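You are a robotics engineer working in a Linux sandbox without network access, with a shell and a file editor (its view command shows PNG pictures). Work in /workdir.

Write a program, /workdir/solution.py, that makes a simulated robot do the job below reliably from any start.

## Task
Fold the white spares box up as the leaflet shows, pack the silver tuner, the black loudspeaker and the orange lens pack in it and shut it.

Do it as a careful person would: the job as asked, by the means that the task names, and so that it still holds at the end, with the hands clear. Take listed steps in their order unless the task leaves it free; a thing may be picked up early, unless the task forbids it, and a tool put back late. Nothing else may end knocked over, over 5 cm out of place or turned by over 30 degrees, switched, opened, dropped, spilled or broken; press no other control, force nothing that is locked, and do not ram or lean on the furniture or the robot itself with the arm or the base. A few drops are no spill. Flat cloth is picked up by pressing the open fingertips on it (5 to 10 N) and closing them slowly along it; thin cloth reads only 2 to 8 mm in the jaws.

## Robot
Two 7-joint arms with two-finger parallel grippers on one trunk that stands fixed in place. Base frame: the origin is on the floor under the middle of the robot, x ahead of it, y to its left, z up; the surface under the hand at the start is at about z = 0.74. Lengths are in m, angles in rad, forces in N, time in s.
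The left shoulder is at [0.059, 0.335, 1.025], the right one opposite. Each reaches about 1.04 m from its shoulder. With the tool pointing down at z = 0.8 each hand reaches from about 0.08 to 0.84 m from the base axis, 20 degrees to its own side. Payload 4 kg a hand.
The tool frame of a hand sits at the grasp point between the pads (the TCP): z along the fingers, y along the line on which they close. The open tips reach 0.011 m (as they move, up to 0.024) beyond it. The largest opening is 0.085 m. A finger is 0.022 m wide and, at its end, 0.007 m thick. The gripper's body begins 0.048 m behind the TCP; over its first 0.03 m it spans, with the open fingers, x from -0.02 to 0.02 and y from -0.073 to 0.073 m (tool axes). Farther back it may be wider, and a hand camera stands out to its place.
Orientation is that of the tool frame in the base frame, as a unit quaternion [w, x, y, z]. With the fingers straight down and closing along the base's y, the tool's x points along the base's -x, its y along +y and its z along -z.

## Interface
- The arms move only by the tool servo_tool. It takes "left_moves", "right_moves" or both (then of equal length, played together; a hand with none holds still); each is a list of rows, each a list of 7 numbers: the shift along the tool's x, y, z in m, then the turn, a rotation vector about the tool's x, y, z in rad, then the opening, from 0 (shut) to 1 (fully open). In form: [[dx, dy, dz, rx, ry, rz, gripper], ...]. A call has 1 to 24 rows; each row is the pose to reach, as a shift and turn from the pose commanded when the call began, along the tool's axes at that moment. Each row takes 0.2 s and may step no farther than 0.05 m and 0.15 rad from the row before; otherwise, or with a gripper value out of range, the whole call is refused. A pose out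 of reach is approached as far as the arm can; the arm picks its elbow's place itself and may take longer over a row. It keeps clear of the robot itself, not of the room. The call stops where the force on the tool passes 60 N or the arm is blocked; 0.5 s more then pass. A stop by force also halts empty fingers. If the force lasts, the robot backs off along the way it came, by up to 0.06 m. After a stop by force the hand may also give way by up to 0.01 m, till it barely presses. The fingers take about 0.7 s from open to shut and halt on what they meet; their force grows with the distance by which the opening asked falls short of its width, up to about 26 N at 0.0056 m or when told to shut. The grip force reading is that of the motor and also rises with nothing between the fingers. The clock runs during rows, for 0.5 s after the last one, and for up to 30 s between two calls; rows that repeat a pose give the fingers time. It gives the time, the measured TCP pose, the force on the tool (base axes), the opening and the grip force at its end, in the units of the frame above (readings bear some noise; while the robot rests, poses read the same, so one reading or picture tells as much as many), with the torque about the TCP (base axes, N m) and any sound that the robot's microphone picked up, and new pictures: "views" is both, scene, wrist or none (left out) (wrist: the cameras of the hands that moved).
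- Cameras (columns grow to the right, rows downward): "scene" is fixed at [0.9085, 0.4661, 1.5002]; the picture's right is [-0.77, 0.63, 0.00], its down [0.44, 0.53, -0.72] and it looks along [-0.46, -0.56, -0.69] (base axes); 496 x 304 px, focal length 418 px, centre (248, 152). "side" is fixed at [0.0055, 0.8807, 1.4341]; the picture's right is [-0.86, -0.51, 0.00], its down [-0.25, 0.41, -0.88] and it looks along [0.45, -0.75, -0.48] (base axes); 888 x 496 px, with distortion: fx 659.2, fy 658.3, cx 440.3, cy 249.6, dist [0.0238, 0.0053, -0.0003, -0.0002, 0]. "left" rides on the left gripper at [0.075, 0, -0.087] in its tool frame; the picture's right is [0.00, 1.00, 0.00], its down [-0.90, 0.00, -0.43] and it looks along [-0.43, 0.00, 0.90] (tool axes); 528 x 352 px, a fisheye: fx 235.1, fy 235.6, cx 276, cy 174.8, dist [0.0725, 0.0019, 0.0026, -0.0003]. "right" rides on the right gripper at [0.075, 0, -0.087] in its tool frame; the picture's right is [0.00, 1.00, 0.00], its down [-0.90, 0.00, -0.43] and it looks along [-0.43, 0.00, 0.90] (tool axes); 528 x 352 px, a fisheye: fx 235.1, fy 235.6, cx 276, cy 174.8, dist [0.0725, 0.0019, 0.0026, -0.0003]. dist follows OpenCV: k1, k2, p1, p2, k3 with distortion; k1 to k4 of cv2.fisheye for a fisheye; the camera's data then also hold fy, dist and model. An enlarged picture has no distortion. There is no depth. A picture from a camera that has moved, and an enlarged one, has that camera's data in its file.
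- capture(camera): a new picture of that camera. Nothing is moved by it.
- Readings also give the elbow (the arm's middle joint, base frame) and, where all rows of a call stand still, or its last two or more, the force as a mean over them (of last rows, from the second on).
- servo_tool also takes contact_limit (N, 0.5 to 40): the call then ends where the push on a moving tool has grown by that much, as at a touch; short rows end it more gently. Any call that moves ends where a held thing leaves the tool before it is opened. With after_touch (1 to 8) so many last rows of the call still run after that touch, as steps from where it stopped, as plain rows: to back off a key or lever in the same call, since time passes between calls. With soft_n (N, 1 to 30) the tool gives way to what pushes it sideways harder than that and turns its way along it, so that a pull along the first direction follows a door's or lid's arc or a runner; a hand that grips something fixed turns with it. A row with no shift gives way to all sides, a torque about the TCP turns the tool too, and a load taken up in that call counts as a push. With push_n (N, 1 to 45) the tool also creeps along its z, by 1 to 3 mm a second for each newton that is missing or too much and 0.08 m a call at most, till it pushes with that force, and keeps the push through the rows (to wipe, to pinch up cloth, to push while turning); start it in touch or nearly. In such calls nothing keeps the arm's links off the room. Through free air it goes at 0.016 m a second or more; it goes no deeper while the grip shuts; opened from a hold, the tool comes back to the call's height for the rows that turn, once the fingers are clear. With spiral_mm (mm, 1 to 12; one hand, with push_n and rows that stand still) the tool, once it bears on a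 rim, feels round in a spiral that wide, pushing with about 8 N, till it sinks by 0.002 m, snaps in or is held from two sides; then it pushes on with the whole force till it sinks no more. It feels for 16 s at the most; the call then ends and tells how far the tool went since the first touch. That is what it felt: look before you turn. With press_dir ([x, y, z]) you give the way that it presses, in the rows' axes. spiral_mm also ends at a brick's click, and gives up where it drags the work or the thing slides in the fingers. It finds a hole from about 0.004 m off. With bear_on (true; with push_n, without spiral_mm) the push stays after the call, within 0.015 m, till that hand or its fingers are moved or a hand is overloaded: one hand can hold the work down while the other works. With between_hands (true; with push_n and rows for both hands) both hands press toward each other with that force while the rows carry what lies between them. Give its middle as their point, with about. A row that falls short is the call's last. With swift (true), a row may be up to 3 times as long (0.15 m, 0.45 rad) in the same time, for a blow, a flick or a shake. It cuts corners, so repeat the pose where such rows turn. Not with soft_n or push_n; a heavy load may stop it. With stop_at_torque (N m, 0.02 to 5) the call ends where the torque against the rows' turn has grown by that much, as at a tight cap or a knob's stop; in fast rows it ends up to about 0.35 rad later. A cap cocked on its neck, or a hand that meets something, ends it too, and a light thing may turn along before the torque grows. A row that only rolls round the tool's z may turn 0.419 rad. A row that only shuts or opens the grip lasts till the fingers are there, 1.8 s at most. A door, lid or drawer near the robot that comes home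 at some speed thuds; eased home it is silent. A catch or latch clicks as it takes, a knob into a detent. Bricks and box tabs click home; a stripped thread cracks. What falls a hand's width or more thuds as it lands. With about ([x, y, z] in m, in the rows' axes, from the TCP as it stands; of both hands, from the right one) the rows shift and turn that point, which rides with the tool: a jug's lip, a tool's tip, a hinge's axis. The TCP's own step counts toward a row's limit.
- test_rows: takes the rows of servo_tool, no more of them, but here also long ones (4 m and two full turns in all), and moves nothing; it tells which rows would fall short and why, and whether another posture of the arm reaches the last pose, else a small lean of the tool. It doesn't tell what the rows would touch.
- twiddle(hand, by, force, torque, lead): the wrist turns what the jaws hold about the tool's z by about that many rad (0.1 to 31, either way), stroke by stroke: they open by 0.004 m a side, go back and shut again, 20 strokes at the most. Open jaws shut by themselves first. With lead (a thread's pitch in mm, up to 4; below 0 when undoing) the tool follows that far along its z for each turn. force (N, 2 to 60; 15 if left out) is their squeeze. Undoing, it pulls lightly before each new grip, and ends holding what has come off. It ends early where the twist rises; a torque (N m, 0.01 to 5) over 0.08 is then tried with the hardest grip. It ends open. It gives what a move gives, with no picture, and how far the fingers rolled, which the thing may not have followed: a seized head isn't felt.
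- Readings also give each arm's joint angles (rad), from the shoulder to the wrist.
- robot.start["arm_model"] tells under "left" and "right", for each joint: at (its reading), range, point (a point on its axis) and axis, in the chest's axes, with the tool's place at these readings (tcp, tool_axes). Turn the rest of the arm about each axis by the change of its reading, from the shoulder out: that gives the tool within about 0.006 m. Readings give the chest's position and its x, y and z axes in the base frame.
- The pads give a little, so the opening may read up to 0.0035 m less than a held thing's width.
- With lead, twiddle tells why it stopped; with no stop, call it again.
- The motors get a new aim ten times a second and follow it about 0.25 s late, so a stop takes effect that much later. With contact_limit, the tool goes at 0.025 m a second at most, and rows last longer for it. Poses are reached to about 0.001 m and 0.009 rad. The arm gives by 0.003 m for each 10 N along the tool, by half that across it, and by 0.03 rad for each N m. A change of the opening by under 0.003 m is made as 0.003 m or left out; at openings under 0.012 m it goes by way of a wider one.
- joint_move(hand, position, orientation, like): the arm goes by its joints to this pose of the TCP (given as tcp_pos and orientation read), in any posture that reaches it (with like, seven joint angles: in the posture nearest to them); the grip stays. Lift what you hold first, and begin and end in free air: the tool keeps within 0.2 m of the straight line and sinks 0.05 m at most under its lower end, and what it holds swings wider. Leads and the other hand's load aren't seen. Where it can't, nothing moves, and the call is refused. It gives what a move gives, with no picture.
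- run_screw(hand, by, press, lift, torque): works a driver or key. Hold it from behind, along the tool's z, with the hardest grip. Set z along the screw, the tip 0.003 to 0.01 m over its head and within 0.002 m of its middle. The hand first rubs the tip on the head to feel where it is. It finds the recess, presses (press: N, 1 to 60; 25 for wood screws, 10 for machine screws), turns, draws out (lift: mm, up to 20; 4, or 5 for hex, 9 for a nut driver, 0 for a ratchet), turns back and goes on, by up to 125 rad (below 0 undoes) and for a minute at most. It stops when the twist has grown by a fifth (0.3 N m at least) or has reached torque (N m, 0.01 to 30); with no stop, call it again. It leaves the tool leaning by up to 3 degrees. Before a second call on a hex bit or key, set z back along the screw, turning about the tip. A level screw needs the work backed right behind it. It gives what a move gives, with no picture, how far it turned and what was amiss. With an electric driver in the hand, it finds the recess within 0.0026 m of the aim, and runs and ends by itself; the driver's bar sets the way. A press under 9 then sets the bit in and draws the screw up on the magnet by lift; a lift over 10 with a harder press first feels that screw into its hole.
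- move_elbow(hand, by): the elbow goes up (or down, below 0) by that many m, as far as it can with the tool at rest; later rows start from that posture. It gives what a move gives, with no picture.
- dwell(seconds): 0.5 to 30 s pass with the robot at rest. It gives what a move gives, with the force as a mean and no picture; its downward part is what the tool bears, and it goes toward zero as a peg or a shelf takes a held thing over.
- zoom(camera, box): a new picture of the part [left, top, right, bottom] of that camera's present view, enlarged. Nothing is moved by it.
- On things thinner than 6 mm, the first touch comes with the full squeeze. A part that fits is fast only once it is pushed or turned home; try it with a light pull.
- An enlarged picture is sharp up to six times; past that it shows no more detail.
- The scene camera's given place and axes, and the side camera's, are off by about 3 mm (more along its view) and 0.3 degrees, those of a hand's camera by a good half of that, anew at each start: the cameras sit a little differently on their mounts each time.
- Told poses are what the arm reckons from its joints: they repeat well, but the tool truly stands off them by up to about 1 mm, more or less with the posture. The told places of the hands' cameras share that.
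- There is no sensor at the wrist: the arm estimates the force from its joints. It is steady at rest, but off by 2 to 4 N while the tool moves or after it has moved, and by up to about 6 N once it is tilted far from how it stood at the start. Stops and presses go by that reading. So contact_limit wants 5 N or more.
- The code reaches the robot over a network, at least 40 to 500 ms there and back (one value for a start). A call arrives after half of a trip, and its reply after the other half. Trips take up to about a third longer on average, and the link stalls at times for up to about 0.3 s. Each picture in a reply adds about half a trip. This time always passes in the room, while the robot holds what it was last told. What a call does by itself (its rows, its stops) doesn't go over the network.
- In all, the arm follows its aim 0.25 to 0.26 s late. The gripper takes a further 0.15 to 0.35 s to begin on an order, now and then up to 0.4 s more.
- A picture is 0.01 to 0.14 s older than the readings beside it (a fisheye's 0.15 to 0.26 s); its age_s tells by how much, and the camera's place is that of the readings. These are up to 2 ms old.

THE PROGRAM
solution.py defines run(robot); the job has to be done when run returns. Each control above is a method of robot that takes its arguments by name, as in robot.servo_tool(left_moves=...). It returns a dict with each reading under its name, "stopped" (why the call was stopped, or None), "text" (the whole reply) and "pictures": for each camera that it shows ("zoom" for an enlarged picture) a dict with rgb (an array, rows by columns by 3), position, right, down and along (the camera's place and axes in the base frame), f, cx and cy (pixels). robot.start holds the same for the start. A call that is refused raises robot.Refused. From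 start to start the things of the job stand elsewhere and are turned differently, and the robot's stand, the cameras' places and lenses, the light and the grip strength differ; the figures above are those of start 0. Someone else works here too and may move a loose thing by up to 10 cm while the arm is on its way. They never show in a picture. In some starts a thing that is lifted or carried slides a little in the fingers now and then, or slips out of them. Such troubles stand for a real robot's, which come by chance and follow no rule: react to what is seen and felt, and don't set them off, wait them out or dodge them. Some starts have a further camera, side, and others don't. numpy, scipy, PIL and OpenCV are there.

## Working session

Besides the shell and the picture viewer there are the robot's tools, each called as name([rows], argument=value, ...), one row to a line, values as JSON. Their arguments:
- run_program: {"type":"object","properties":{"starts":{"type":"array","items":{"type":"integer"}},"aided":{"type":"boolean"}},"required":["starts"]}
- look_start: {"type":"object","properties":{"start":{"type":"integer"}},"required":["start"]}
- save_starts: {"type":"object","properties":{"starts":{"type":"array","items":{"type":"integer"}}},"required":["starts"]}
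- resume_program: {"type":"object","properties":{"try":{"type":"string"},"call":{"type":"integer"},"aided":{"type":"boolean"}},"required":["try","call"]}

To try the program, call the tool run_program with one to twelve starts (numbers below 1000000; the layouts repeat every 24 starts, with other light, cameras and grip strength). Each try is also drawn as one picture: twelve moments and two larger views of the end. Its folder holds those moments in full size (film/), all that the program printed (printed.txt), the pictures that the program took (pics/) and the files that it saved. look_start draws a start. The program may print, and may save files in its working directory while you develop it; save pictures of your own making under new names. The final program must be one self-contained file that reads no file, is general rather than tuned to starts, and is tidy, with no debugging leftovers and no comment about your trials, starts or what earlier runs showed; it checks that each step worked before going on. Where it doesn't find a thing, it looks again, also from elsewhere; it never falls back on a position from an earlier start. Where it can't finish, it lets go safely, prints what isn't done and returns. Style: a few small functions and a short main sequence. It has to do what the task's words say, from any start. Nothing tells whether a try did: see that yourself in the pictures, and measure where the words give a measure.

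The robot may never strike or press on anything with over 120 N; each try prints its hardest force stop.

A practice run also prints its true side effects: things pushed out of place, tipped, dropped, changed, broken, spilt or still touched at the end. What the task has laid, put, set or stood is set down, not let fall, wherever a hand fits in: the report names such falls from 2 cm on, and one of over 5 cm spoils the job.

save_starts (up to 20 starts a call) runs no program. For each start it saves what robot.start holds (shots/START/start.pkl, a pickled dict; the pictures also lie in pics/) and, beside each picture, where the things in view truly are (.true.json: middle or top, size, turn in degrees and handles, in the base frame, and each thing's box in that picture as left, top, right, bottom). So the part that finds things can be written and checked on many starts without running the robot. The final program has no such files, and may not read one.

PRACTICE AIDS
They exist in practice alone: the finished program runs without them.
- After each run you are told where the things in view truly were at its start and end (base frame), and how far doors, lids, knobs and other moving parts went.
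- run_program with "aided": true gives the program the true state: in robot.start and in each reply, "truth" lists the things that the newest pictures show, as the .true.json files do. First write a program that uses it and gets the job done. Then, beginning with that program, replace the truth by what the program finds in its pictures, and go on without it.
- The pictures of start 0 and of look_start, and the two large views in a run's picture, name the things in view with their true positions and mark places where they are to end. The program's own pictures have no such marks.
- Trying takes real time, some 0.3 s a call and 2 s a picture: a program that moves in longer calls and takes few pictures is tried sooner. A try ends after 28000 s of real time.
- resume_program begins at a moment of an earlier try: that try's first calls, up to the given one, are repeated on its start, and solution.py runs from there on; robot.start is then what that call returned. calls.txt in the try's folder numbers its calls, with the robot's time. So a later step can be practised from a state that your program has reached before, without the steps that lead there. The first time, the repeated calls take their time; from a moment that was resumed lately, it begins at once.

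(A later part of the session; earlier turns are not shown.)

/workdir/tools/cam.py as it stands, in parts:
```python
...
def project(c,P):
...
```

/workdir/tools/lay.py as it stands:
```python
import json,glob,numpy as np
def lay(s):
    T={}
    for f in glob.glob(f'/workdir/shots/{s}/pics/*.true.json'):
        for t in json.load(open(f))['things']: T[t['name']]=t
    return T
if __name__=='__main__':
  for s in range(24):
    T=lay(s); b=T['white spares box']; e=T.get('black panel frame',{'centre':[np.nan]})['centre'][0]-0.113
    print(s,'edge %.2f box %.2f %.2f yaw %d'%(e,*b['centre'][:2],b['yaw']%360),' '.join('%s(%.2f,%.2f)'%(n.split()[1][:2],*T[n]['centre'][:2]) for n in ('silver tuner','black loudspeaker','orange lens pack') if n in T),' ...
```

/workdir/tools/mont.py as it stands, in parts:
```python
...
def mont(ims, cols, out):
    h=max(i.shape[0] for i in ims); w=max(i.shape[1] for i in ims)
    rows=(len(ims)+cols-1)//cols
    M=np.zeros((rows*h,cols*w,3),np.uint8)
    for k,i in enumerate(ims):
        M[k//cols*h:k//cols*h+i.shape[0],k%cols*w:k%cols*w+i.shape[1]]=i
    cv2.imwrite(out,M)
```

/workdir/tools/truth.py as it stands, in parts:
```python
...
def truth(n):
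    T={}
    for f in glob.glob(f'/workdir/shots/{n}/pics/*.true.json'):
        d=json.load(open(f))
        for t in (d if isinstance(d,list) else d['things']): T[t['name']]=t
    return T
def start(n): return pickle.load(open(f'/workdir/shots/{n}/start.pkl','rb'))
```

```bash
cd /workdir && for r in 033 036 039 047 054 065; do echo "== $r"; sed -n '/^def run/,$p' runs/${r}_start0/solution.py; done; python3 tools/lay.py; cat tools/pr.sh tools/zz.py tools/truth.py tools/top.py tools/cam.py
```

```text
== 033
def run(robot):
    g = Rig(robot); reframe(g)
    H = Hold(g, "right", (-25, 15), 110, -70); R = tool(0, 8, -90)
    g.move(right=transit(g, "right", H.pose(z=20)), left=transit(g, "left", touch(g, [146, 0, 20], R, (-1, 0, 0))))
    H.press(); reframe(g)
    lift_edge(g, "left", H, (86.5, 0), 0, 49.2, R, "right side"); reframe(g)
    fold_over(g, "left", H, (86.5, 0), 0, 49.2, R, "right side", 161)
    H2 = Hold(g, "left", (15, -25), -80, 100); R = tool(180, 8, 90); reframe(g)
    g.move(right=[H.pose(z=10), H.pose(z=90)])
    g.move(left=transit(g, "left", H2.pose(z=20)), right=transit(g, "right", touch(g, [-146, 0, 20], R, (1, 0, 0))))
    H2.press(); g.show("hold"); reframe(g)
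    lift_edge(g, "right", H2, (-86.5, 0), 180, 49.2, R, "left side"); reframe(g)
    fold_over(g, "right", H2, (-86.5, 0), 180, 49.2, R, "left side", 161); reframe(g)
    ear(g, "right", -1, 1, tool(-180, 8, 90), "left back ear"); reframe(g)
    ear(g, "right", 1, 1, tool(0, 8, 90), "right back ear"); reframe(g)
    g.move(left=[H2.pose(z=10), H2.pose(z=90)]); reframe(g)
    H = Hold(g, "right", (0, 35), 90, -270, lean=15)
    g.move(left=transit(g, "left", g.at([0, -170, 100], tool(0, 15, -90))))
    g.move(right=transit(g, "right", H.pose(z=20))); H.press(); g.show("hold"); reframe(g)
    ear(g, "left", 1, -1, tool(0, 8, -90), "right front ear"); reframe(g)
    ear(g, "left", -1, -1, tool(0, 30, -90), "left front ear"); reframe(g)
    g.move(right=[H.pose(z=10), H.pose(z=20)]); g.show("end")
== 036
def run(robot):
    g = Rig(robot); reframe(g)
    def S(t): g.show(t + str([g.T[n]["now"] for n in ("front wall", "wall top", "inner wall")]))
    p, R = g.pose("left")
    g.move(left=[(p + UP * 0.07, R, 0.6)]); free(g, "right"); reframe(g)
    R = tool(0)
    g.move(left=[touch(g, [0, -75, 65], R)] * 4); S("over")
    for z in (54, 50, 46, 42, 38, 34):
        r = g.move(left=[touch(g, [0, -75, z], R)] * 2); S("press")
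    print(r["text"])
    g.move(left=[touch(g, [0, -75, 80], R)] * 2); S("off")
    peek(g, "right", [0, -75, 10], 200)
== 039
def run(robot):
    g = Rig(robot); reframe(g)
    g.move(left=[g.at([0, -78.5, 70], tool(0), 0.4), g.at([0, -78.5, 20], tool(0), 0.4), g.at([0, -78.5, 20], tool(0), 0)])
    g.move(left=[g.at([40, -188.5, 20], tool(0), 0)], right=[g.at([0, 100, 120], tool(-270))], step=0.02); g.show("drag")
    g.move(left=[g.at([40, -188.5, 20], tool(0), 0.4)] * 3 + [g.at([40, -188.5, 80], tool(0), 0.4)]); reframe(g)
    H = Span(g, "left", (0, 111), 0, 0, lean=15, depth=22)
    R = tool(0, 8, 90)
    g.move(right=transit(g, "right", touch(g, [134, 215, 20], R, (-1, 0, 0)), 75))
    g.move(left=transit(g, "left", H.pose(z=20), 70)); H.press(); reframe(g); g.show("hold")
    lift_edge(g, "right", H, (82, 215), 0, 42, R, "right lid wing", over=8); reframe(g)
    fold_over(g, "right", H, (82, 215), 0, 42, R, "right lid wing", 170, r=33); reframe(g)
    R = tool(-180, 8, 90)
    g.move(right=transit(g, "right", g.at([0, 290, 80], tool(-90, 15, 90)), 75))
    g.move(right=transit(g, "right", touch(g, [-134, 215, 20], R, (1, 0, 0)), 75))
    lift_edge(g, "right", H, (-82, 215), 180, 42, R, "left lid wing", over=8); reframe(g)
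    fold_over(g, "right", H, (-82, 215), 180, 42, R, "left lid wing", 170, r=33); reframe(g)
    R = tool(-270, 0, 90)
    g.move(right=transit(g, "right", touch(g, [0, 334, 20], R, (0, -1, 0)), 75))
    lift_edge(g, "right", H, (0, 283.6), 90, 40.4, R, "lid flap", over=8); reframe(g)
    fold_over(g, "right", H, (0, 283.6), 90, 40.4, R, "lid flap", 175, r=32); reframe(g)
    g.move(left=[H.pose(z=10), H.pose(z=70)]); g.show("end")
== 047
def run(robot):
    g = Rig(robot); reframe(g)
    raise_back(g, "right")
== 054
def run(robot):
    g = Rig(robot); reframe(g)
    g.move(right=[g.at([0, 310, 50], tool(-180, 45, 90)), g.at([0, 345, 50], tool(-180, 20, 90)), g.at([0, 350, 130], tool(-180, 15, 90))])
    g.move(left=[pinch(g, "left", w=0.4)] * 3 + [pinch(g, "left", w=0.4, z=80)])
    H = Hold(g, "left", (0, 195), -90, 0, lean=35, depth=30)
    Q = lambda a: touch(g, [0, 81.5 + 113.5 * np.cos(rad(a)), 113.5 * np.sin(rad(a)) + 3], H.R)
    g.move(left=[Q(90), Q(70), Q(45)])
    g.move(left=[Q(a) for a in (30, 20, 10, 1)], step=0.015); H.press()
    fold(g, "right", H, (82, 210), 0, 42, tool(-180), "right lid wing", 173, tool(-180, 20, 90), wait=8)
    fold(g, "right", H, (-82, 210), 180, 42, tool(-180), "left lid wing", 182, tool(-180, 20, 90))
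    fold(g, "right", H, (0, 292), 90, 40.6, tool(-270), "lid flap", 168)
    g.move(left=[Q(a) for a in (0, 10, 20, 30, 45, 60)], step=0.015); g.show("free")
    g.call("capture", camera="side"); g.show("end")
    reframe(g); g.eyes = "side"; shut(g)
== 065
def run(robot):
    g = Rig(robot); g.eyes = "side"; g.frame([0.531, -0.1065], -178)
    lid_up(g)
    g.move(left=[pinch(g, "left", tip=t) for t in (30, 15, 0, 0)], right=[g.at([0, 350, 200], tool(-180, 20, 90))], turn=0.1)
    g.move(left=[pinch(g, "left", w=0.3)] * 3 + [pinch(g, "left", w=0.3, z=90)]); g.show("end", "back wall")
    shut(g)
0 edge 0.40 box 0.56 -0.21 yaw 181 tu(0.51,0.18) lo(0.69,0.08) le(0.53,0.07) frame y 0.36
1 edge 0.40 box 0.62 -0.09 yaw 133 tu(0.62,0.16) lo(0.71,0.17) le(0.50,0.09) frame y 0.41
2 edge nan box 0.51 -0.28 yaw 188 tu(0.44,-0.00) lo(0.52,0.12) le(0.62,-0.03) frame y nan
3 edge nan box 0.56 -0.21 yaw 176 tu(0.44,0.09) lo(0.72,0.01) le(0.53,0.05) frame y nan
4 edge 0.35 box 0.53 -0.11 yaw 152 tu(0.68,0.22) lo(0.48,0.15) le(0.57,0.15) frame y 0.41
5 edge 0.35 box 0.54 -0.27 yaw 147 tu(0.55,0.08) lo(0.69,-0.05) le(0.67,0.05) frame y 0.32
6 edge 0.30 box 0.53 -0.06 yaw 168 tu(0.39,0.23) lo(0.35,0.07) le(0.58,0.19) frame y 0.41
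7 edge nan box 0.50 -0.18 yaw 142 tu(0.47,0.06) lo(0.56,0.12) le(0.68,0.07) frame y nan
8 edge 0.35 box 0.50 -0.18 yaw 207 tu(0.50,0.12) lo(0.40,0.14) le(0.69,0.03) frame y 0.36
9 edge 0.40 box 0.58 -0.06 yaw 198 tu(0.57,0.24) lo(0.79,0.24) le(0.71,0.13) frame y 0.41
10 edge 0.40 box 0.63 -0.09 yaw 190 tu(0.49,0.16) lo(0.46,0.23) le(0.73,0.12) frame y 0.47
11 edge 0.40 box 0.60 -0.20 yaw 153 tu(0.46,0.09) lo(0.53,0.17) le(0.80,0.07) frame y 0.36
12 edge nan box 0.49 -0.12 yaw 174 tu(0.49,0.13) lo(0.39,0.19) le(0.58,0.20) frame y nan
13 edge 0.35 box 0.57 -0.14 yaw 162 tu(0.46,0.19) lo(0.59,0.14) le(0.70,0.18) frame y 0.41
14 edge 0.45 box 0.60 -0.16 yaw 182 tu(0.69,0.13) lo(0.60,0.23) le(0.85,0.10) frame y 0.41
15 edge 0.35 box 0.48 -0.18 yaw 181 tu(0.73,-0.02) lo(0.44,0.07) le(0.63,0.02) frame y 0.27
16 edge 0.45 box 0.59 -0.10 yaw 156 tu(0.73,0.11) lo(0.59,0.15) le(0.87,0.02) frame y 0.32
17 edge 0.45 box 0.60 -0.18 yaw 218 tu(0.77,-0.06) lo(0.66,0.11) le(0.86,0.11) frame y 0.36
18 edge 0.40 box 0.56 -0.05 yaw 168 tu(0.52,0.27) lo(0.68,0.18) le(0.46,0.18) frame y 0.47
19 edge 0.50 box 0.64 -0.21 yaw 194 tu(0.73,0.06) lo(0.81,0.14) le(0.63,0.02) frame y 0.36
20 edge nan box 0.56 -0.07 yaw 211 tu(0.47,0.21) lo(0.59,0.26) le(0.70,0.10) frame y nan
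21 edge nan box 0.55 -0.11 yaw 194 tu(0.45,0.19) lo(0.66,0.11) le(0.59,0.28) frame y nan
22 edge 0.45 box 0.64 -0.14 yaw 182 tu(0.53,0.23) lo(0.67,0.17) le(0.76,0.20) frame y 0.41
23 edge 0.45 box 0.68 -0.29 yaw 171 tu(0.56,0.00) lo(0.76,0.00) le(0.54,0.08) frame y 0.27
#!/bin/bash
# pr.sh [n-lines from the top]  prints the newest run's log, shortened
d=$(ls -d /workdir/runs/* | tail -1); head -${1:-100} $d/printed.txt | sed 's/, /,/g' | cut -c1-${2:-210}
import sys,glob; sys.path.insert(0,'/workdir/tools')
from mont import *
# zz.py [run] [cols] [width] [indices]
run=sorted(glob.glob('/workdir/runs/*'))[-1] if len(sys.argv)<2 or sys.argv[1]=='-' else glob.glob(f'/workdir/runs/{sys.argv[1]}*')[0]
cols=int(sys.argv[2]) if len(sys.argv)>2 else 3; W=int(sys.argv[3]) if len(sys.argv)>3 else 500
fs=[f for f in sorted(glob.glob(run+'/pics/*.png')) if '/000_' not in f]
if len(sys.argv)>4: fs=[fs[i] for i in eval(sys.argv[4])]
ims=[]
for f in fs:
    i=cv2.imread(f); i=cv2.resize(i,None,fx=W/i.shape[1],fy=W/i.shape[1],interpolation=cv2.INTER_AREA)
    i=((i/255.)**0.8*255).astype(np.uint8)
    cv2.putText(i,f.split('/')[-1][:-4],(3,14),0,0.45,(0,255,255)); ims.append(i)
print(run,len(fs)); mont(ims,cols,'/workdir/view/a.png')
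import json,glob,pickle
def truth(n):
    T={}
    for f in glob.glob(f'/workdir/shots/{n}/pics/*.true.json'):
        d=json.load(open(f))
        for t in (d if isinstance(d,list) else d['things']): T[t['name']]=t
    return T
def start(n): return pickle.load(open(f'/workdir/shots/{n}/start.pkl','rb'))
import sys,pickle; sys.path.insert(0,'/workdir/tools')
import numpy as np, cv2
from mont import mont
def project(c, P):
    d = np.asarray(P, float) - c["position"]
    x, y, z = d @ np.array(c["right"]), d @ np.array(c["down"]), d @ np.array(c["along"])
    if c.get("model") == "fisheye":
        r = np.hypot(x, y) + 1e-12; t = np.arctan2(r, z); k = c["dist"]
        s = t * (1 + k[0] * t**2 + k[1] * t**4 + k[2] * t**6 + k[3] * t**8) / r
        u, v = x * s, y * s
    else:
        u, v = x / z, y / z
        if c.get("dist") is not None:
            k=c["dist"]; r2=u*u+v*v; s=1+k[0]*r2+k[1]*r2*r2; u,v=u*s,v*s
        u=np.where(z>0,u,1e3)
    return np.stack([c["cx"] + c["f"] * u, c["cy"] + c.get("fy", c["f"]) * v], -1)
def top(c, x0=0.2,x1=1.2,y0=-1.0,y1=0.6,res=0.0025,z=0.74):
    X,Y=np.meshgrid(np.arange(x1,x0,-res),np.arange(y1,y0,-res),indexing='ij')
    uv=project(c,np.dstack([X,Y,np.full_like(X,z)])).astype(np.float32)
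    im=cv2.remap(np.ascontiguousarray(c['rgb'][:,:,::-1]),uv[...,0],uv[...,1],cv2.INTER_LINEAR)
    for y in np.arange(-1,1,0.1):
        j=int((y1-y)/res); cv2.line(im,(j,0),(j,6),(0,255,255)); cv2.putText(im,f'{y:.1f}',(j-12,16),0,0.3,(0,255,255))
    for x in np.arange(0,1.5,0.1):
        i=int((x1-x)/res); cv2.line(im,(0,i),(6,i),(0,255,255)); cv2.putText(im,f'{x:.1f}',(8,i+3),0,0.3,(0,255,255))
    return im
if __name__=='__main__':
    ims=[]
    for n in eval(sys.argv[1]):
        s=pickle.load(open(f'/workdir/shots/{n}/start.pkl','rb'))
        for k in sys.argv[2].split(','): ims.append(top(s['pictures'][k]))
    mont(ims,2,'/workdir/view/a.png')
import numpy as np, cv2, json
def load(f):
    c=json.load(open(f[:-4]+'.json'))
    for k in ('position','right','down','along'): c[k]=np.array(c[k])
    c['rgb']=cv2.imread(f)[...,::-1].copy()
    return c
def project(c,P):
    d=np.asarray(P,float)-c['position']
    x,y,z=d@c['right'],d@c['down'],d@c['along']
    if c.get('model')=='fisheye':
        r=np.hypot(x,y)+1e-12; t=np.arctan2(r,z); k=c['dist']
        s=t*(1+k[0]*t**2+k[1]*t**4+k[2]*t**6+k[3]*t**8)/r
        u,v=x*s,y*s
    else:
        u,v=x/z,y/z
        if 'dist' in c:
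            k=c['dist']; r2=u*u+v*v; s=1+k[0]*r2+k[1]*r2*r2
            u,v=u*s+2*k[2]*u*v+k[3]*(r2+2*u*u),v*s+k[2]*(r2+2*v*v)+2*k[3]*u*v
    return np.stack([c['cx']+c['f']*u,c['cy']+c.get('fy',c['f'])*v],-1)
```

View /workdir/start0/pics/000_side.png

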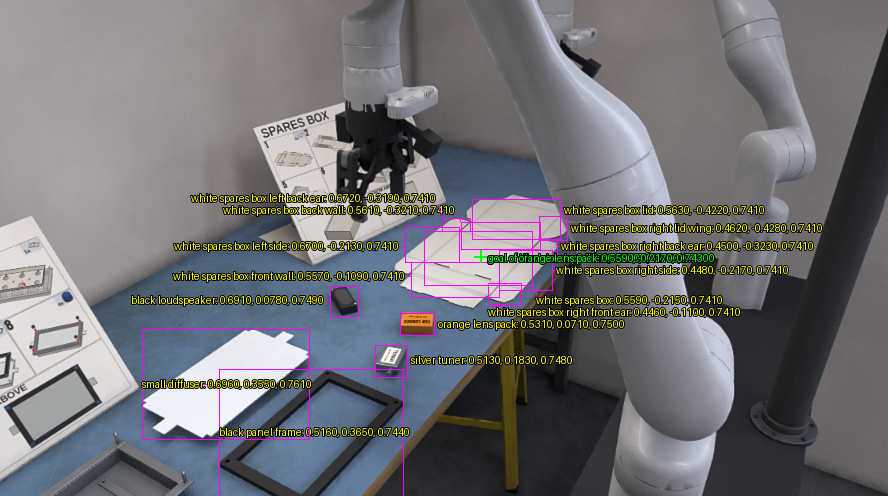

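View /workdir/start0/pics/000_right.png

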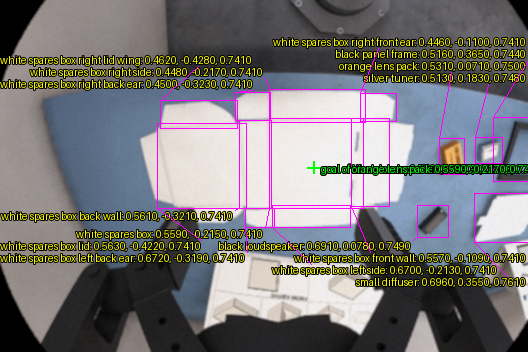

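```bash
cd /workdir && cat tools/mont.py; python3 - <<'E'
import sys; sys.path.insert(0,'tools')
from truth import *; from mont import mont
import cv2, numpy as np
ims=[]
for n in (1,2,6,8,11,15,17,19,23):
    s=start(n); i=np.ascontiguousarray(s['pictures']['right']['rgb'][:,:,::-1]); cv2.putText(i,str(n),(5,20),0,0.7,(0,255,255)); ims.append(i)
mont(ims,3,'view/a.png')
print(s['pictures']['right'].keys(), s.keys())
E
sed 's/, /,/g' runs/054_start0/printed.txt | cut -c1-170 | grep -n "free\|end\|under\|wait" | head
```

```text
import sys, pickle, numpy as np, cv2
def mont(ims, cols, out):
    h=max(i.shape[0] for i in ims); w=max(i.shape[1] for i in ims)
    rows=(len(ims)+cols-1)//cols
    M=np.zeros((rows*h,cols*w,3),np.uint8)
    for k,i in enumerate(ims):
        M[k//cols*h:k//cols*h+i.shape[0],k%cols*w:k%cols*w+i.shape[1]]=i
    cv2.imwrite(out,M)
dict_keys(['position', 'right', 'down', 'along', 'f', 'cx', 'cy', 'fy', 'dist', 'model', 'age_s', 'rgb']) dict_keys(['stopped', 'text', 'time', 'left_tcp_pos', 'left_orientation', 'left_contact_force', 'left_torque', 'left_gripper_width', 'left_grip_force', 'left_joint angles', 'left_elbow', 'right_tcp_pos', 'right_orientation', 'right_contact_force', 'right_torque', 'right_gripper_width', 'right_grip_force', 'right_joint angles', 'right_elbow', 'chest position', 'chest axes', 'pictures', 'arm_model'])
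8:[15] 225s wait: L[-4.8,204.7,3.6] F[1,-5,26] R[57.9,203.8,9.7] F[-3,2,3] box[-3,12,37] y-177 t26 RLW=168 
29:[40] 266s free: L[0.9,144.4,104.5] F[-1,0,-1] R[-0.6,305.0,64.8] F[-3,0,2] box[-1,1,1] y-178 t0 BW=24 
30:[41] 266s end: L[0.9,144.4,104.5] F[-1,0,-1] R[-0.6,305.0,64.8] F[-3,0,2] box[-1,1,1] y-178 t0 
31:[46] 279s under: L[-0.3,-94.2,38.5] F[-1,0,-1] R[-0.5,261.4,52.9] F[-1,0,-2] box[0,0,1] y-178 t0 FW=89 RFE=90 
```

View /workdir/view/a.png

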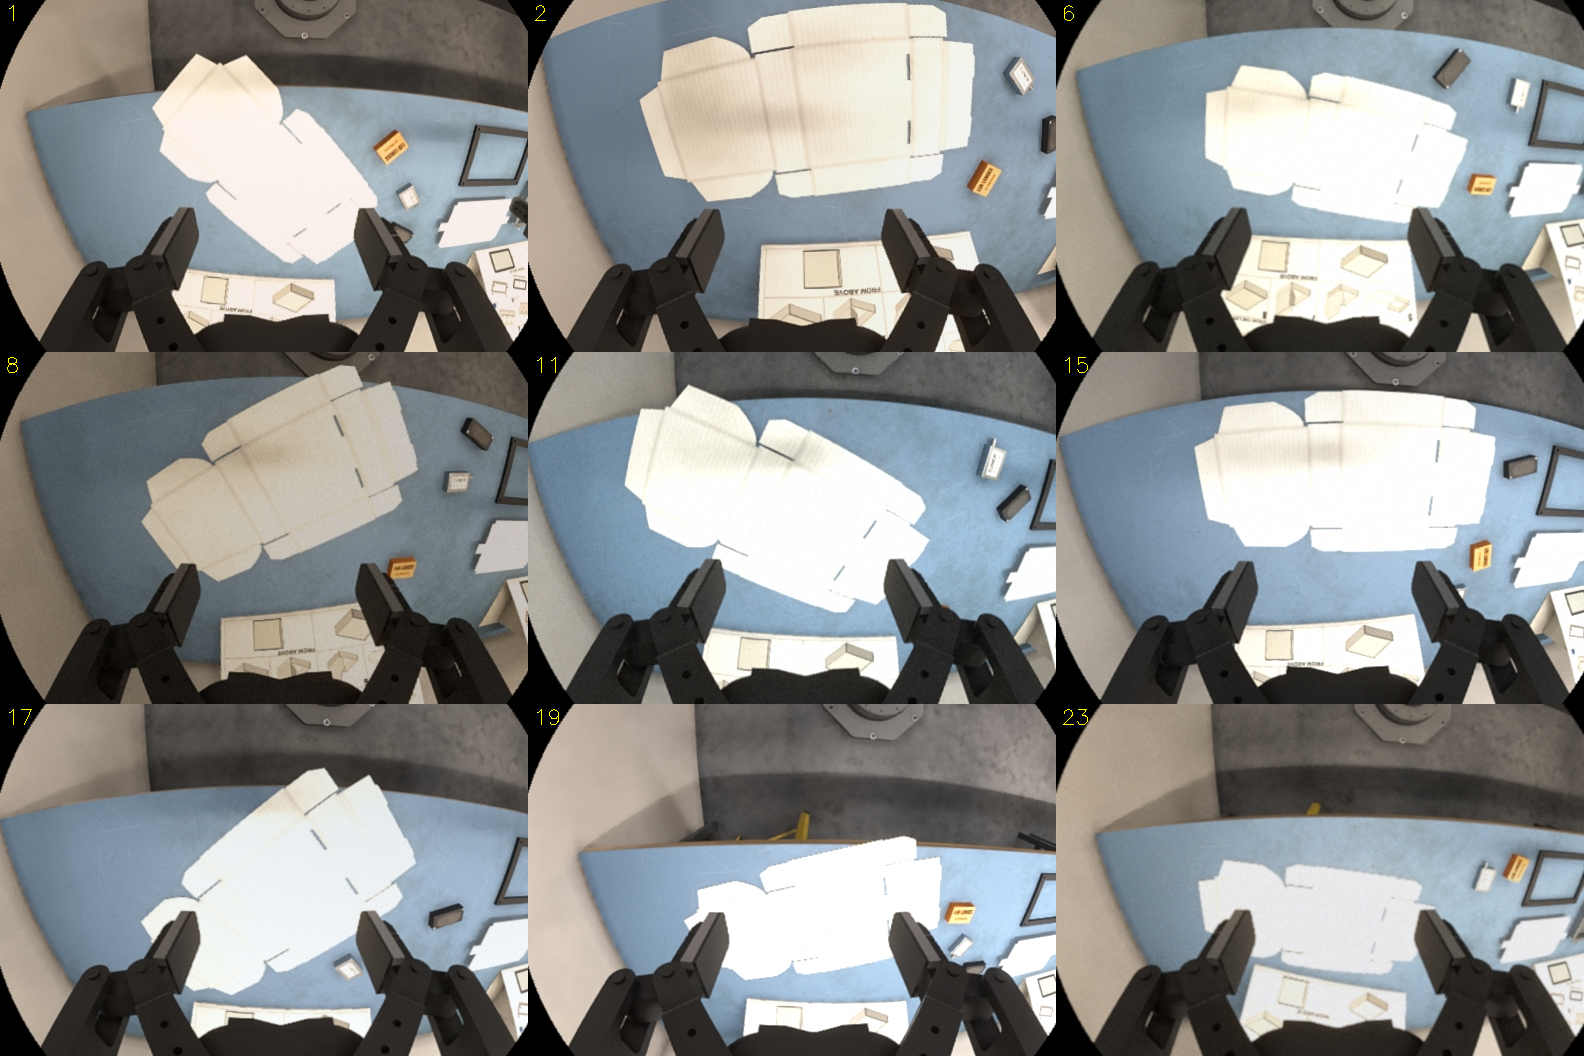

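```bash
cd /workdir && python3 - <<'E'
import sys; sys.path.insert(0,'tools')
from truth import *
import numpy as np
for n in range(24):
    s=start(n); T=truth(n); b=T['white spares box']
    print(n, b['centre'][2], s['chest position'], np.round(s['chest axes'][0],3), list(s['pictures']), np.round(s['pictures']['scene']['position'],2), [T[k].get('size') for k in ('silver tuner',)])
print(T['white spares box']); print(T['white spares box lid']); print(T['silver tuner']); print(list(T))
print(s['arm_model']['left'])
E
```

```text
0 0.741 [-0.0001, -0.0001, 1.0248] [ 1. -0.  0.] ['scene', 'right', 'left', 'side'] [0.91 0.47 1.5 ] [[0.064, 0.038, 0.017]]
1 0.741 [0.0001, -0.0001, 1.0248] [ 1. -0.  0.] ['scene', 'right', 'left', 'side'] [ 0.4  -0.57  1.59] [[0.064, 0.038, 0.017]]
2 0.741 [0.0002, -0.0, 1.0248] [ 1. -0.  0.] ['scene', 'right', 'left', 'side'] [0.7  0.49 1.39] [[0.064, 0.038, 0.017]]
3 0.741 [-0.0001, 0.0002, 1.0246] [1. 0. 0.] ['scene', 'right', 'left', 'side'] [0.18 0.81 1.53] [[0.064, 0.038, 0.017]]
4 0.741 [0.0001, 0.0002, 1.0248] [ 1. -0.  0.] ['scene', 'right', 'left', 'side'] [ 0.23 -0.61  1.53] [[0.064, 0.038, 0.017]]
5 0.741 [0.0001, 0.0001, 1.0249] [1. 0. 0.] ['scene', 'right', 'left', 'side'] [0.19 0.21 1.6 ] [[0.064, 0.038, 0.017]]
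6 0.741 [-0.0001, 0.0, 1.0247] [ 1. -0.  0.] ['scene', 'right', 'left', 'side'] [0.11 0.38 1.61] [[0.064, 0.038, 0.017]]
7 0.741 [0.0, 0.0, 1.0248] [ 1. -0.  0.] ['scene', 'right', 'left', 'side'] [ 0.88 -0.61  1.51] [[0.064, 0.038, 0.017]]
8 0.741 [-0.0, 0.0002, 1.0247] [ 1. -0.  0.] ['scene', 'right', 'left', 'side'] [0.14 0.42 1.56] [[0.064, 0.038, 0.017]]
9 0.741 [-0.0001, -0.0001, 1.0249] [ 1. -0.  0.] ['scene', 'right', 'left', 'side'] [ 0.33 -0.59  1.56] [[0.064, 0.038, 0.017]]
10 0.741 [0.0002, 0.0, 1.0248] [ 1. -0.  0.] ['scene', 'right', 'left', 'side'] [0.9  0.47 1.59] [[0.064, 0.038, 0.017]]
11 0.741 [0.0001, -0.0002, 1.0248] [ 1. -0.  0.] ['scene', 'right', 'left', 'side'] [ 0.86 -0.67  1.56] [[0.064, 0.038, 0.017]]
12 0.741 [-0.0002, -0.0001, 1.0248] [1. 0. 0.] ['scene', 'right', 'left', 'side'] [0.72 0.5  1.55] [[0.064, 0.038, 0.017]]
13 0.741 [-0.0002, -0.0, 1.0247] [ 1. -0.  0.] ['scene', 'right', 'left', 'side'] [ 0.76 -0.61  1.64] [[0.064, 0.038, 0.017]]
14 0.741 [-0.0001, -0.0001, 1.0247] [ 1. -0.  0.] ['scene', 'right', 'left', 'side'] [ 0.41 -0.61  1.6 ] [[0.064, 0.038, 0.017]]
15 0.741 [0.0, -0.0, 1.0249] [ 1. -0.  0.] ['scene', 'right', 'left', 'side'] [0.06 0.25 1.56] [[0.064, 0.038, 0.017]]
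16 0.741 [-0.0001, -0.0002, 1.0248] [1. 0. 0.] ['scene', 'right', 'left', 'side'] [0.97 0.36 1.5 ] [[0.064, 0.038, 0.017]]
17 0.741 [-0.0, 0.0001, 1.0248] [ 1. -0.  0.] ['scene', 'right', 'left', 'side'] [ 0.06 -0.64  1.38] [[0.064, 0.038, 0.017]]
18 0.741 [-0.0001, 0.0, 1.0249] [ 1. -0.  0.] ['scene', 'right', 'left', 'side'] [0.2  0.61 1.48] [[0.064, 0.038, 0.017]]
19 0.741 [0.0, 0.0001, 1.0248] [ 1. -0.  0.] ['scene', 'right', 'left', 'side'] [0.69 0.49 1.51] [[0.064, 0.038, 0.017]]
20 0.741 [0.0, -0.0, 1.0249] [ 1. -0.  0.] ['scene', 'right', 'left', 'side'] [ 0.36 -0.56  1.64] [[0.064, 0.038, 0.017]]
21 0.741 [0.0, -0.0001, 1.0248] [1. 0. 0.] ['scene', 'right', 'left', 'side'] [ 0.79 -0.52  1.66] [[0.064, 0.038, 0.017]]
22 0.741 [0.0, 0.0001, 1.0246] [ 1. -0.  0.] ['scene', 'right', 'left', 'side'] [0.58 0.66 1.46] [[0.064, 0.038, 0.017]]
23 0.741 [0.0001, -0.0001, 1.0247] [ 1. -0.  0.] ['scene', 'right', 'left', 'side'] [0.44 0.93 2.15] [[0.064, 0.038, 0.017]]
{'name': 'white spares box', 'centre': [0.684, -0.292, 0.741], 'size': [0.173, 0.163, 0.003], 'yaw': 171.0, 'tilt': 0, 'foot_top_z': [0.74, 0.743], 'box': [35, 163, 112, 248]}Traceback (most recent call last):
  File "<stdin>", line 7, in <module>
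KeyError: 'white spares box lid'
```

```bash
cd /workdir && sed -n '/^def run/,$p' runs/035_start0/solution.py; sed 's/, /,/g' runs/035_start0/printed.txt | cut -c1-170 | tail -22; sed 's/, /,/g' runs/066_start0/printed.txt | cut -c1-150 | tail -24; python3 - <<'E'
import sys; sys.path.insert(0,'tools')
from truth import *
import numpy as np
from cam import project
for n in range(0,24):
    s=start(n); T=truth(n); b=T['white spares box']['centre']
    out=f'{n:2d} '
    for h in ('right','left'):
        c=dict(s['pictures'][h]); 
        for k in ('position','right','down','along'): c[k]=np.array(c[k])
        im=c['rgb'].astype(float)+1; ch=np.log(im[...,2]/im[...,0]); ok=im.max(2)>60
        t=np.percentile(ch[ok],85); m=ok&(ch>t-0.1)
        u,v=project(c,np.array(b)).astype(int); 
        card=im[max(v-6,0):v+6,max(u-6,0):u+6].reshape(-1,3)
        cm=np.median(card,0) if len(card) else np.ones(3)
        out+=f'{h[0]} table {np.median(im[m],0).astype(int)} c85 {t:.2f} card {cm.astype(int)} {np.log(cm[2]/cm[0]):.2f} | '
    print(out)
E
```

```text
def run(robot):
    g = Rig(robot); reframe(g)
    def S(t): g.show(t + " w%.1f f%.0f " % (g.r["left_gripper_width"] * 1000, g.r["left_grip_force"]) + str([g.T[n]["now"] for n in ("front wall", "wall top", "inner wall")]))
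    H = Hold(g, "right", (0, 40), 90, -270, lean=15)
    g.move(right=[H.pose(z=20)]); H.press(); reframe(g)
    roll_front(g, "left")
    for z in (8, 4, 0, -4):
        p, R, w = jaw(g, (-75, z), -5, 11, 0)
        g.move(left=[(p, R, 0)] * 3); S("pinch")
    p, R = g.pose("left")
    g.move(left=[(p + UP * 0.003, R, 0.6)] * 4); S("open")
    peek(g, "left", [0, -75, 10], 200)
[4] 125s in: L[0.2,-193.9,-0.4] F[3,-12,4] R[-1.1,29.1,4.7] F[7,2,32] box[-1,0,1] y-178 t0 LFE=90 LBE=89 RBE=87 LS=85 RS=86 RFE=89 
[5] 128s up: L[-1.5,-156.2,47.9] F[2,-6,10] R[-1.9,29.8,4.4] F[6,3,32] box[-2,1,1] y-179 t0 WT=34 IW=44 
[6] 129s rel: L[1.4,-205.8,25.5] F[0,1,-1] R[-1.9,29.9,4.4] F[6,3,33] box[-2,1,1] y-179 t0 WT=14 IW=18 
[8] 134s lift: L[0.6,-156.4,56.2] F[0,-2,-3] R[-2.2,29.8,4.4] F[6,2,32] box[-2,1,1] y-179 t0 FW=24 WT=29 IW=34 
[9] 136s raise: L[0.1,-92.5,66.1] F[-3,-2,0] R[-2.2,29.8,4.4] F[6,2,32] box[-2,1,1] y-179 t0 FW=53 WT=40 IW=44 
[10] 138s roll-51 w42/42.9 0.8: L[0.1,-67.8,70.2] F[-2,-2,4] R[-2.3,29.8,4.4] F[6,2,32] box[-2,1,1] y-179 t0 FW=78 WT=34 IW=33 
[11] 140s roll-42 w50/50.4 1.4: L[0.8,-62.9,56.6] F[-1,-1,2] R[-2.3,29.8,4.4] F[6,2,32] box[-2,1,1] y-178 t0 FW=84 WT=38 IW=40 
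[12] 141s roll-38 w51/50.4 1.3: L[0.9,-60.3,45.9] F[-1,1,2] R[-2.3,29.8,4.4] F[5,2,32] box[-2,1,1] y-178 t0 WT=48 IW=46 
[13] 142s roll-39 w47/46.3 2.0: L[0.8,-60.4,36.7] F[0,0,3] R[-2.4,29.8,4.4] F[6,3,32] box[-3,1,1] y-178 t0 FW=86 WT=61 IW=49 
   > slip
[15] 145s roll-42 w42/43.2 1.0: L[1.0,-63.0,27.7] F[-1,2,2] R[-3.0,30.8,4.5] F[7,5,35] box[-3,1,1] y-178 t0 LFE=92 LS=87 RS=87 FW=89 WT=73 RFE=92 IW=51 
[16] 146s roll-47 w37/37.7 1.2: L[0.7,-65.8,20.5] F[0,1,2] R[-3.1,30.8,4.5] F[6,5,35] box[-3,1,1] y-178 t0 LFE=90 WT=86 RFE=90 IW=52 
[17] 147s roll-51 w32/33.3 1.5: L[0.8,-67.1,14.9] F[0,2,1] R[-3.1,30.7,4.5] F[6,5,35] box[-3,1,1] y-178 t0 LS=89 RS=89 WT=92 IW=56 
[18] 148s roll-51 w32/33.3 0.4: L[0.8,-68.2,8.5] F[0,2,3] R[-3.2,30.7,4.5] F[6,5,35] box[-3,1,1] y-178 t0 WT=96 IW=57 
[19] 149s roll-60 w24/26.8 7.7: L[1.1,-70.2,6.4] F[-3,10,0] R[-3.3,29.9,4.5] F[6,4,36] box[-3,1,1] y-178 t0 WT=96 IW=63 
[20] 150s roll-68 w18/20.0 8.4: L[0.9,-74.9,7.7] F[2,7,1] R[-3.4,29.8,4.5] F[5,4,36] box[-3,0,1] y-178 t0 WT=77 IW=92 
[21] 151s roll-73 w13/11.7 5.6: L[-0.1,-79.2,8.3] F[-1,6,0] R[-3.9,29.3,4.4] F[4,3,35] box[-3,0,1] y-178 t0 WT=73 IW=107 
[22] 152s pinch w11.2 f24 [90.5,73.8,106.4]: L[-0.2,-78.7,8.2] F[1,5,0] R[-4.0,29.2,4.4] F[4,3,35] box[-3,0,1] y-178 t0 FW=90 
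[23] 154s pinch w11.2 f24 [90.5,74.0,106.2]: L[-0.3,-78.7,8.1] F[0,3,5] R[-4.1,29.2,4.4] F[4,3,35] box[-3,0,1] y-178 t0 
[24] 155s pinch w11.2 f24 [90.5,74.4,105.8]: L[-0.3,-78.7,8.0] F[2,2,10] R[-4.2,29.1,4.4] F[4,3,35] box[-3,0,1] y-178 t0 
[25] 156s pinch w11.2 f24 [90.5,75.0,105.3]: L[-0.6,-78.7,7.9] F[6,0,14] R[-4.2,29.1,4.4] F[4,3,34] box[-4,0,1] y-178 t0 WT=75 IW=105 
[26] 158s open w51.5 f0 [89.6,76.1,102.8]: L[-0.0,-80.8,12.8] F[1,2,-1] R[-4.3,29.1,4.4] F[4,3,35] box[-4,0,1] y-178 t0 IW=103 
[5] 326s under: L[0.5,-94.0,21.4] F[0,1,0] R[0.5,270.3,56.9] F[-2,1,-3] box[0,-1,1] y-178 t0 WT=87 IW=92 FW=89 RFE=90 LF=50 LS=90 RS=90 LBE=89 RLW=102
[7] 329s 65: L[0.3,-94.1,21.6] F[0,0,-1] R[0.1,127.1,80.6] F[-1,0,-1] box[0,-1,2] y-178 t0 RBE=88 BW=61 L=3 
[9] 331s 90: L[0.4,-95.4,21.2] F[0,-2,0] R[-0.8,71.0,84.5] F[-1,5,2] box[0,-3,2] y-178 t0 RBE=90 BW=90 L=15 
[11] 333s th45: L[0.1,-95.5,21.2] F[-1,-2,0] R[0.2,60.3,81.0] F[-4,5,0] box[0,-3,2] y-178 t1 LF=50 BW=90 L=33 
[13] 334s th58: L[0.1,-95.4,21.2] F[0,-3,0] R[-0.3,49.7,75.4] F[-1,4,0] box[0,-3,1] y-178 t0 LF=50 BW=90 L=49 
[15] 335s th66: L[0.2,-95.2,21.1] F[0,-2,0] R[-0.3,39.5,73.2] F[-1,4,2] box[0,-3,1] y-178 t0 LF=50 BW=90 L=60 
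[17] 336s th73: L[0.2,-95.2,21.1] F[0,-2,0] R[-0.0,35.8,69.9] F[-2,3,0] box[0,-3,1] y-178 t0 LF=50 BW=90 L=66 
[19] 338s left up: L[0.9,-136.5,55.4] F[-1,2,-1] R[0.3,34.8,69.5] F[-1,-1,1] box[1,-5,1] y-178 t0 BW=90 L=66 
[21] 339s push: L[0.6,-101.2,54.6] F[1,0,-2] R[0.3,35.4,69.7] F[0,1,2] box[0,-4,1] y-178 t0 LF=53 BW=90 L=66 
[23] 341s push: L[0.0,-90.1,54.4] F[0,-1,-1] R[0.2,37.0,72.0] F[0,3,7] box[0,-4,1] y-178 t0 LF=73 BW=90 L=63 
[25] 342s push: L[-0.4,-79.5,54.0] F[1,-3,-1] R[-0.1,37.6,73.8] F[0,4,10] box[0,-4,1] y-178 t0 LF=90 BW=90 L=60 
[27] 343s th77: L[-0.4,-80.1,53.0] F[0,-3,-1] R[-0.3,36.9,73.4] F[2,6,15] box[0,-4,1] y-178 t0 LF=89 BW=90 L=60 
[29] 344s th81: L[-0.4,-81.2,52.2] F[0,-4,-1] R[-0.6,36.5,72.9] F[3,7,19] box[-1,-4,1] y-178 t0 LF=89 BW=90 L=61 
[31] 345s th85: L[0.5,-78.2,54.3] F[0,-2,-3] R[-1.8,34.5,63.9] F[-1,3,10] box[-1,-5,1] y-178 t0 LF=111 BW=90 L=73 
[33] 347s off: L[0.1,-106.3,103.2] F[1,0,0] R[-1.3,33.3,62.0] F[-1,2,6] box[0,-5,1] y-178 t0 LF=97 L=76 
[35] 349s on: L[0.6,-60.8,69.5] F[0,0,-1] R[0.0,32.1,59.7] F[-1,2,0] box[-1,-4,1] y-178 t0 LF=90 BW=87 L=88 
[37] 351s press: L[0.1,-60.6,47.0] F[0,0,-1] R[0.1,32.1,59.7] F[-1,2,0] box[-1,-4,1] y-178 t0 LF=85 BW=88 L=95 
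[40] 356s right off: L[0.2,-60.8,47.1] F[0,0,-1] R[0.0,33.7,157.2] F[-2,1,-3] box[-1,-4,1] y-178 t0 BW=88 L=95 
[42] 357s up: L[-0.0,-61.0,149.2] F[0,0,-2] R[0.0,34.1,156.7] F[-2,1,-3] box[-1,-4,1] y-178 t0 BW=88 L=95 
[44] 378s end: L[-0.0,-60.9,149.2] F[0,1,-1] R[0.0,34.1,156.8] F[-2,1,-3] box[-1,-4,1] y-178 t0 LF=85 BW=88 L=95 
 0 r table [107 126 151] c85 0.35 card [242 240 240] -0.01 | l table [102 124 148] c85 0.38 card [216 215 212] -0.02 | 
 1 r table [146 162 171] c85 0.17 card [252 242 238] -0.06 | l table [153 172 182] c85 0.19 card [256 256 256] 0.00 | 
 2 r table [118 133 147] c85 0.23 card [243 240 226] -0.07 | l table [145 161 176] c85 0.21 card [256 251 232] -0.10 | 
 3 r table [120 140 155] c85 0.29 card [249 251 240] -0.04 | l table [154 177 194] c85 0.24 card [253 256 255] 0.01 | 
 4 r table [130 149 166] c85 0.26 card [256 256 256] 0.00 | l table [120 135 149] c85 0.23 card [237 229 219] -0.08 | 
 5 r table [121 145 165] c85 0.33 card [245 251 251] 0.02 | l table [150 171 196] c85 0.28 card [256 256 256] 0.00 | 
 6 r table [142 163 176] c85 0.24 card [256 256 256] 0.00 | l table [141 160 175] c85 0.24 card [241 240 243] 0.01 | 
 7 r table [149 162 171] c85 0.15 card [256 256 256] 0.00 | l table [132 153 168] c85 0.25 card [246 249 241] -0.02 | 
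 8 r table [ 94 106 111] c85 0.18 card [201 193 176] -0.13 | l table [148 170 182] c85 0.22 card [256 256 253] -0.01 | 
 9 r table [135 146 155] c85 0.15 card [256 256 250] -0.02 | l table [163 187 201] c85 0.23 card [256 256 256] 0.00 | 
10 r table [136 158 172] c85 0.25 card [256 256 254] -0.01 | l table [124 150 168] c85 0.32 card [236 240 241] 0.02 | 
11 r table [134 162 184] c85 0.33 card [256 256 256] 0.00 | l table [134 164 186] c85 0.34 card [256 256 256] 0.00 | 
12 r table [138 147 149] c85 0.09 card [256 253 214] -0.18 | l table [135 159 182] c85 0.31 card [256 256 253] -0.01 | 
13 r table [116 134 149] c85 0.26 card [247 244 241] -0.02 | l table [117 135 148] c85 0.25 card [252 242 223] -0.12 | 
14 r table [124 142 162] c85 0.29 card [224 223 224] 0.00 | l table [152 176 204] c85 0.30 card [248 249 254] 0.02 | 
15 r table [138 162 184] c85 0.30 card [256 256 256] 0.00 | l table [187 218 237] c85 0.24 card [256 256 256] 0.00 | 
16 r table [121 151 174] c85 0.36 card [256 256 256] 0.00 | l table [117 147 168] c85 0.37 card [244 249 246] 0.01 | 
17 r table [133 152 170] c85 0.25 card [239 243 246] 0.03 | l table [147 159 170] c85 0.16 card [248 242 235] -0.05 | 
18 r table [117 135 150] c85 0.26 card [256 256 247] -0.04 | l table [132 156 176] c85 0.29 card [256 256 256] 0.00 | 
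19 r table [163 188 213] c85 0.27 card [256 256 256] 0.00 | l table [154 187 213] c85 0.32 card [241 252 250] 0.04 | 
20 r table [146 179 205] c85 0.35 card [256 256 256] 0.00 | l table [146 164 180] c85 0.22 card [256 256 251] -0.02 | 
21 r table [100 121 139] c85 0.35 card [234 229 224] -0.04 | l table [106 135 158] c85 0.41 card [229 233 232] 0.01 | 
22 r table [139 158 172] c85 0.25 card [256 256 256] 0.00 | l table [166 191 211] c85 0.25 card [248 254 256] 0.03 | 
23 r table [155 173 187] c85 0.20 card [234 233 236] 0.01 | l table [149 174 192] c85 0.26 card [256 256 256] 0.00 | 
```

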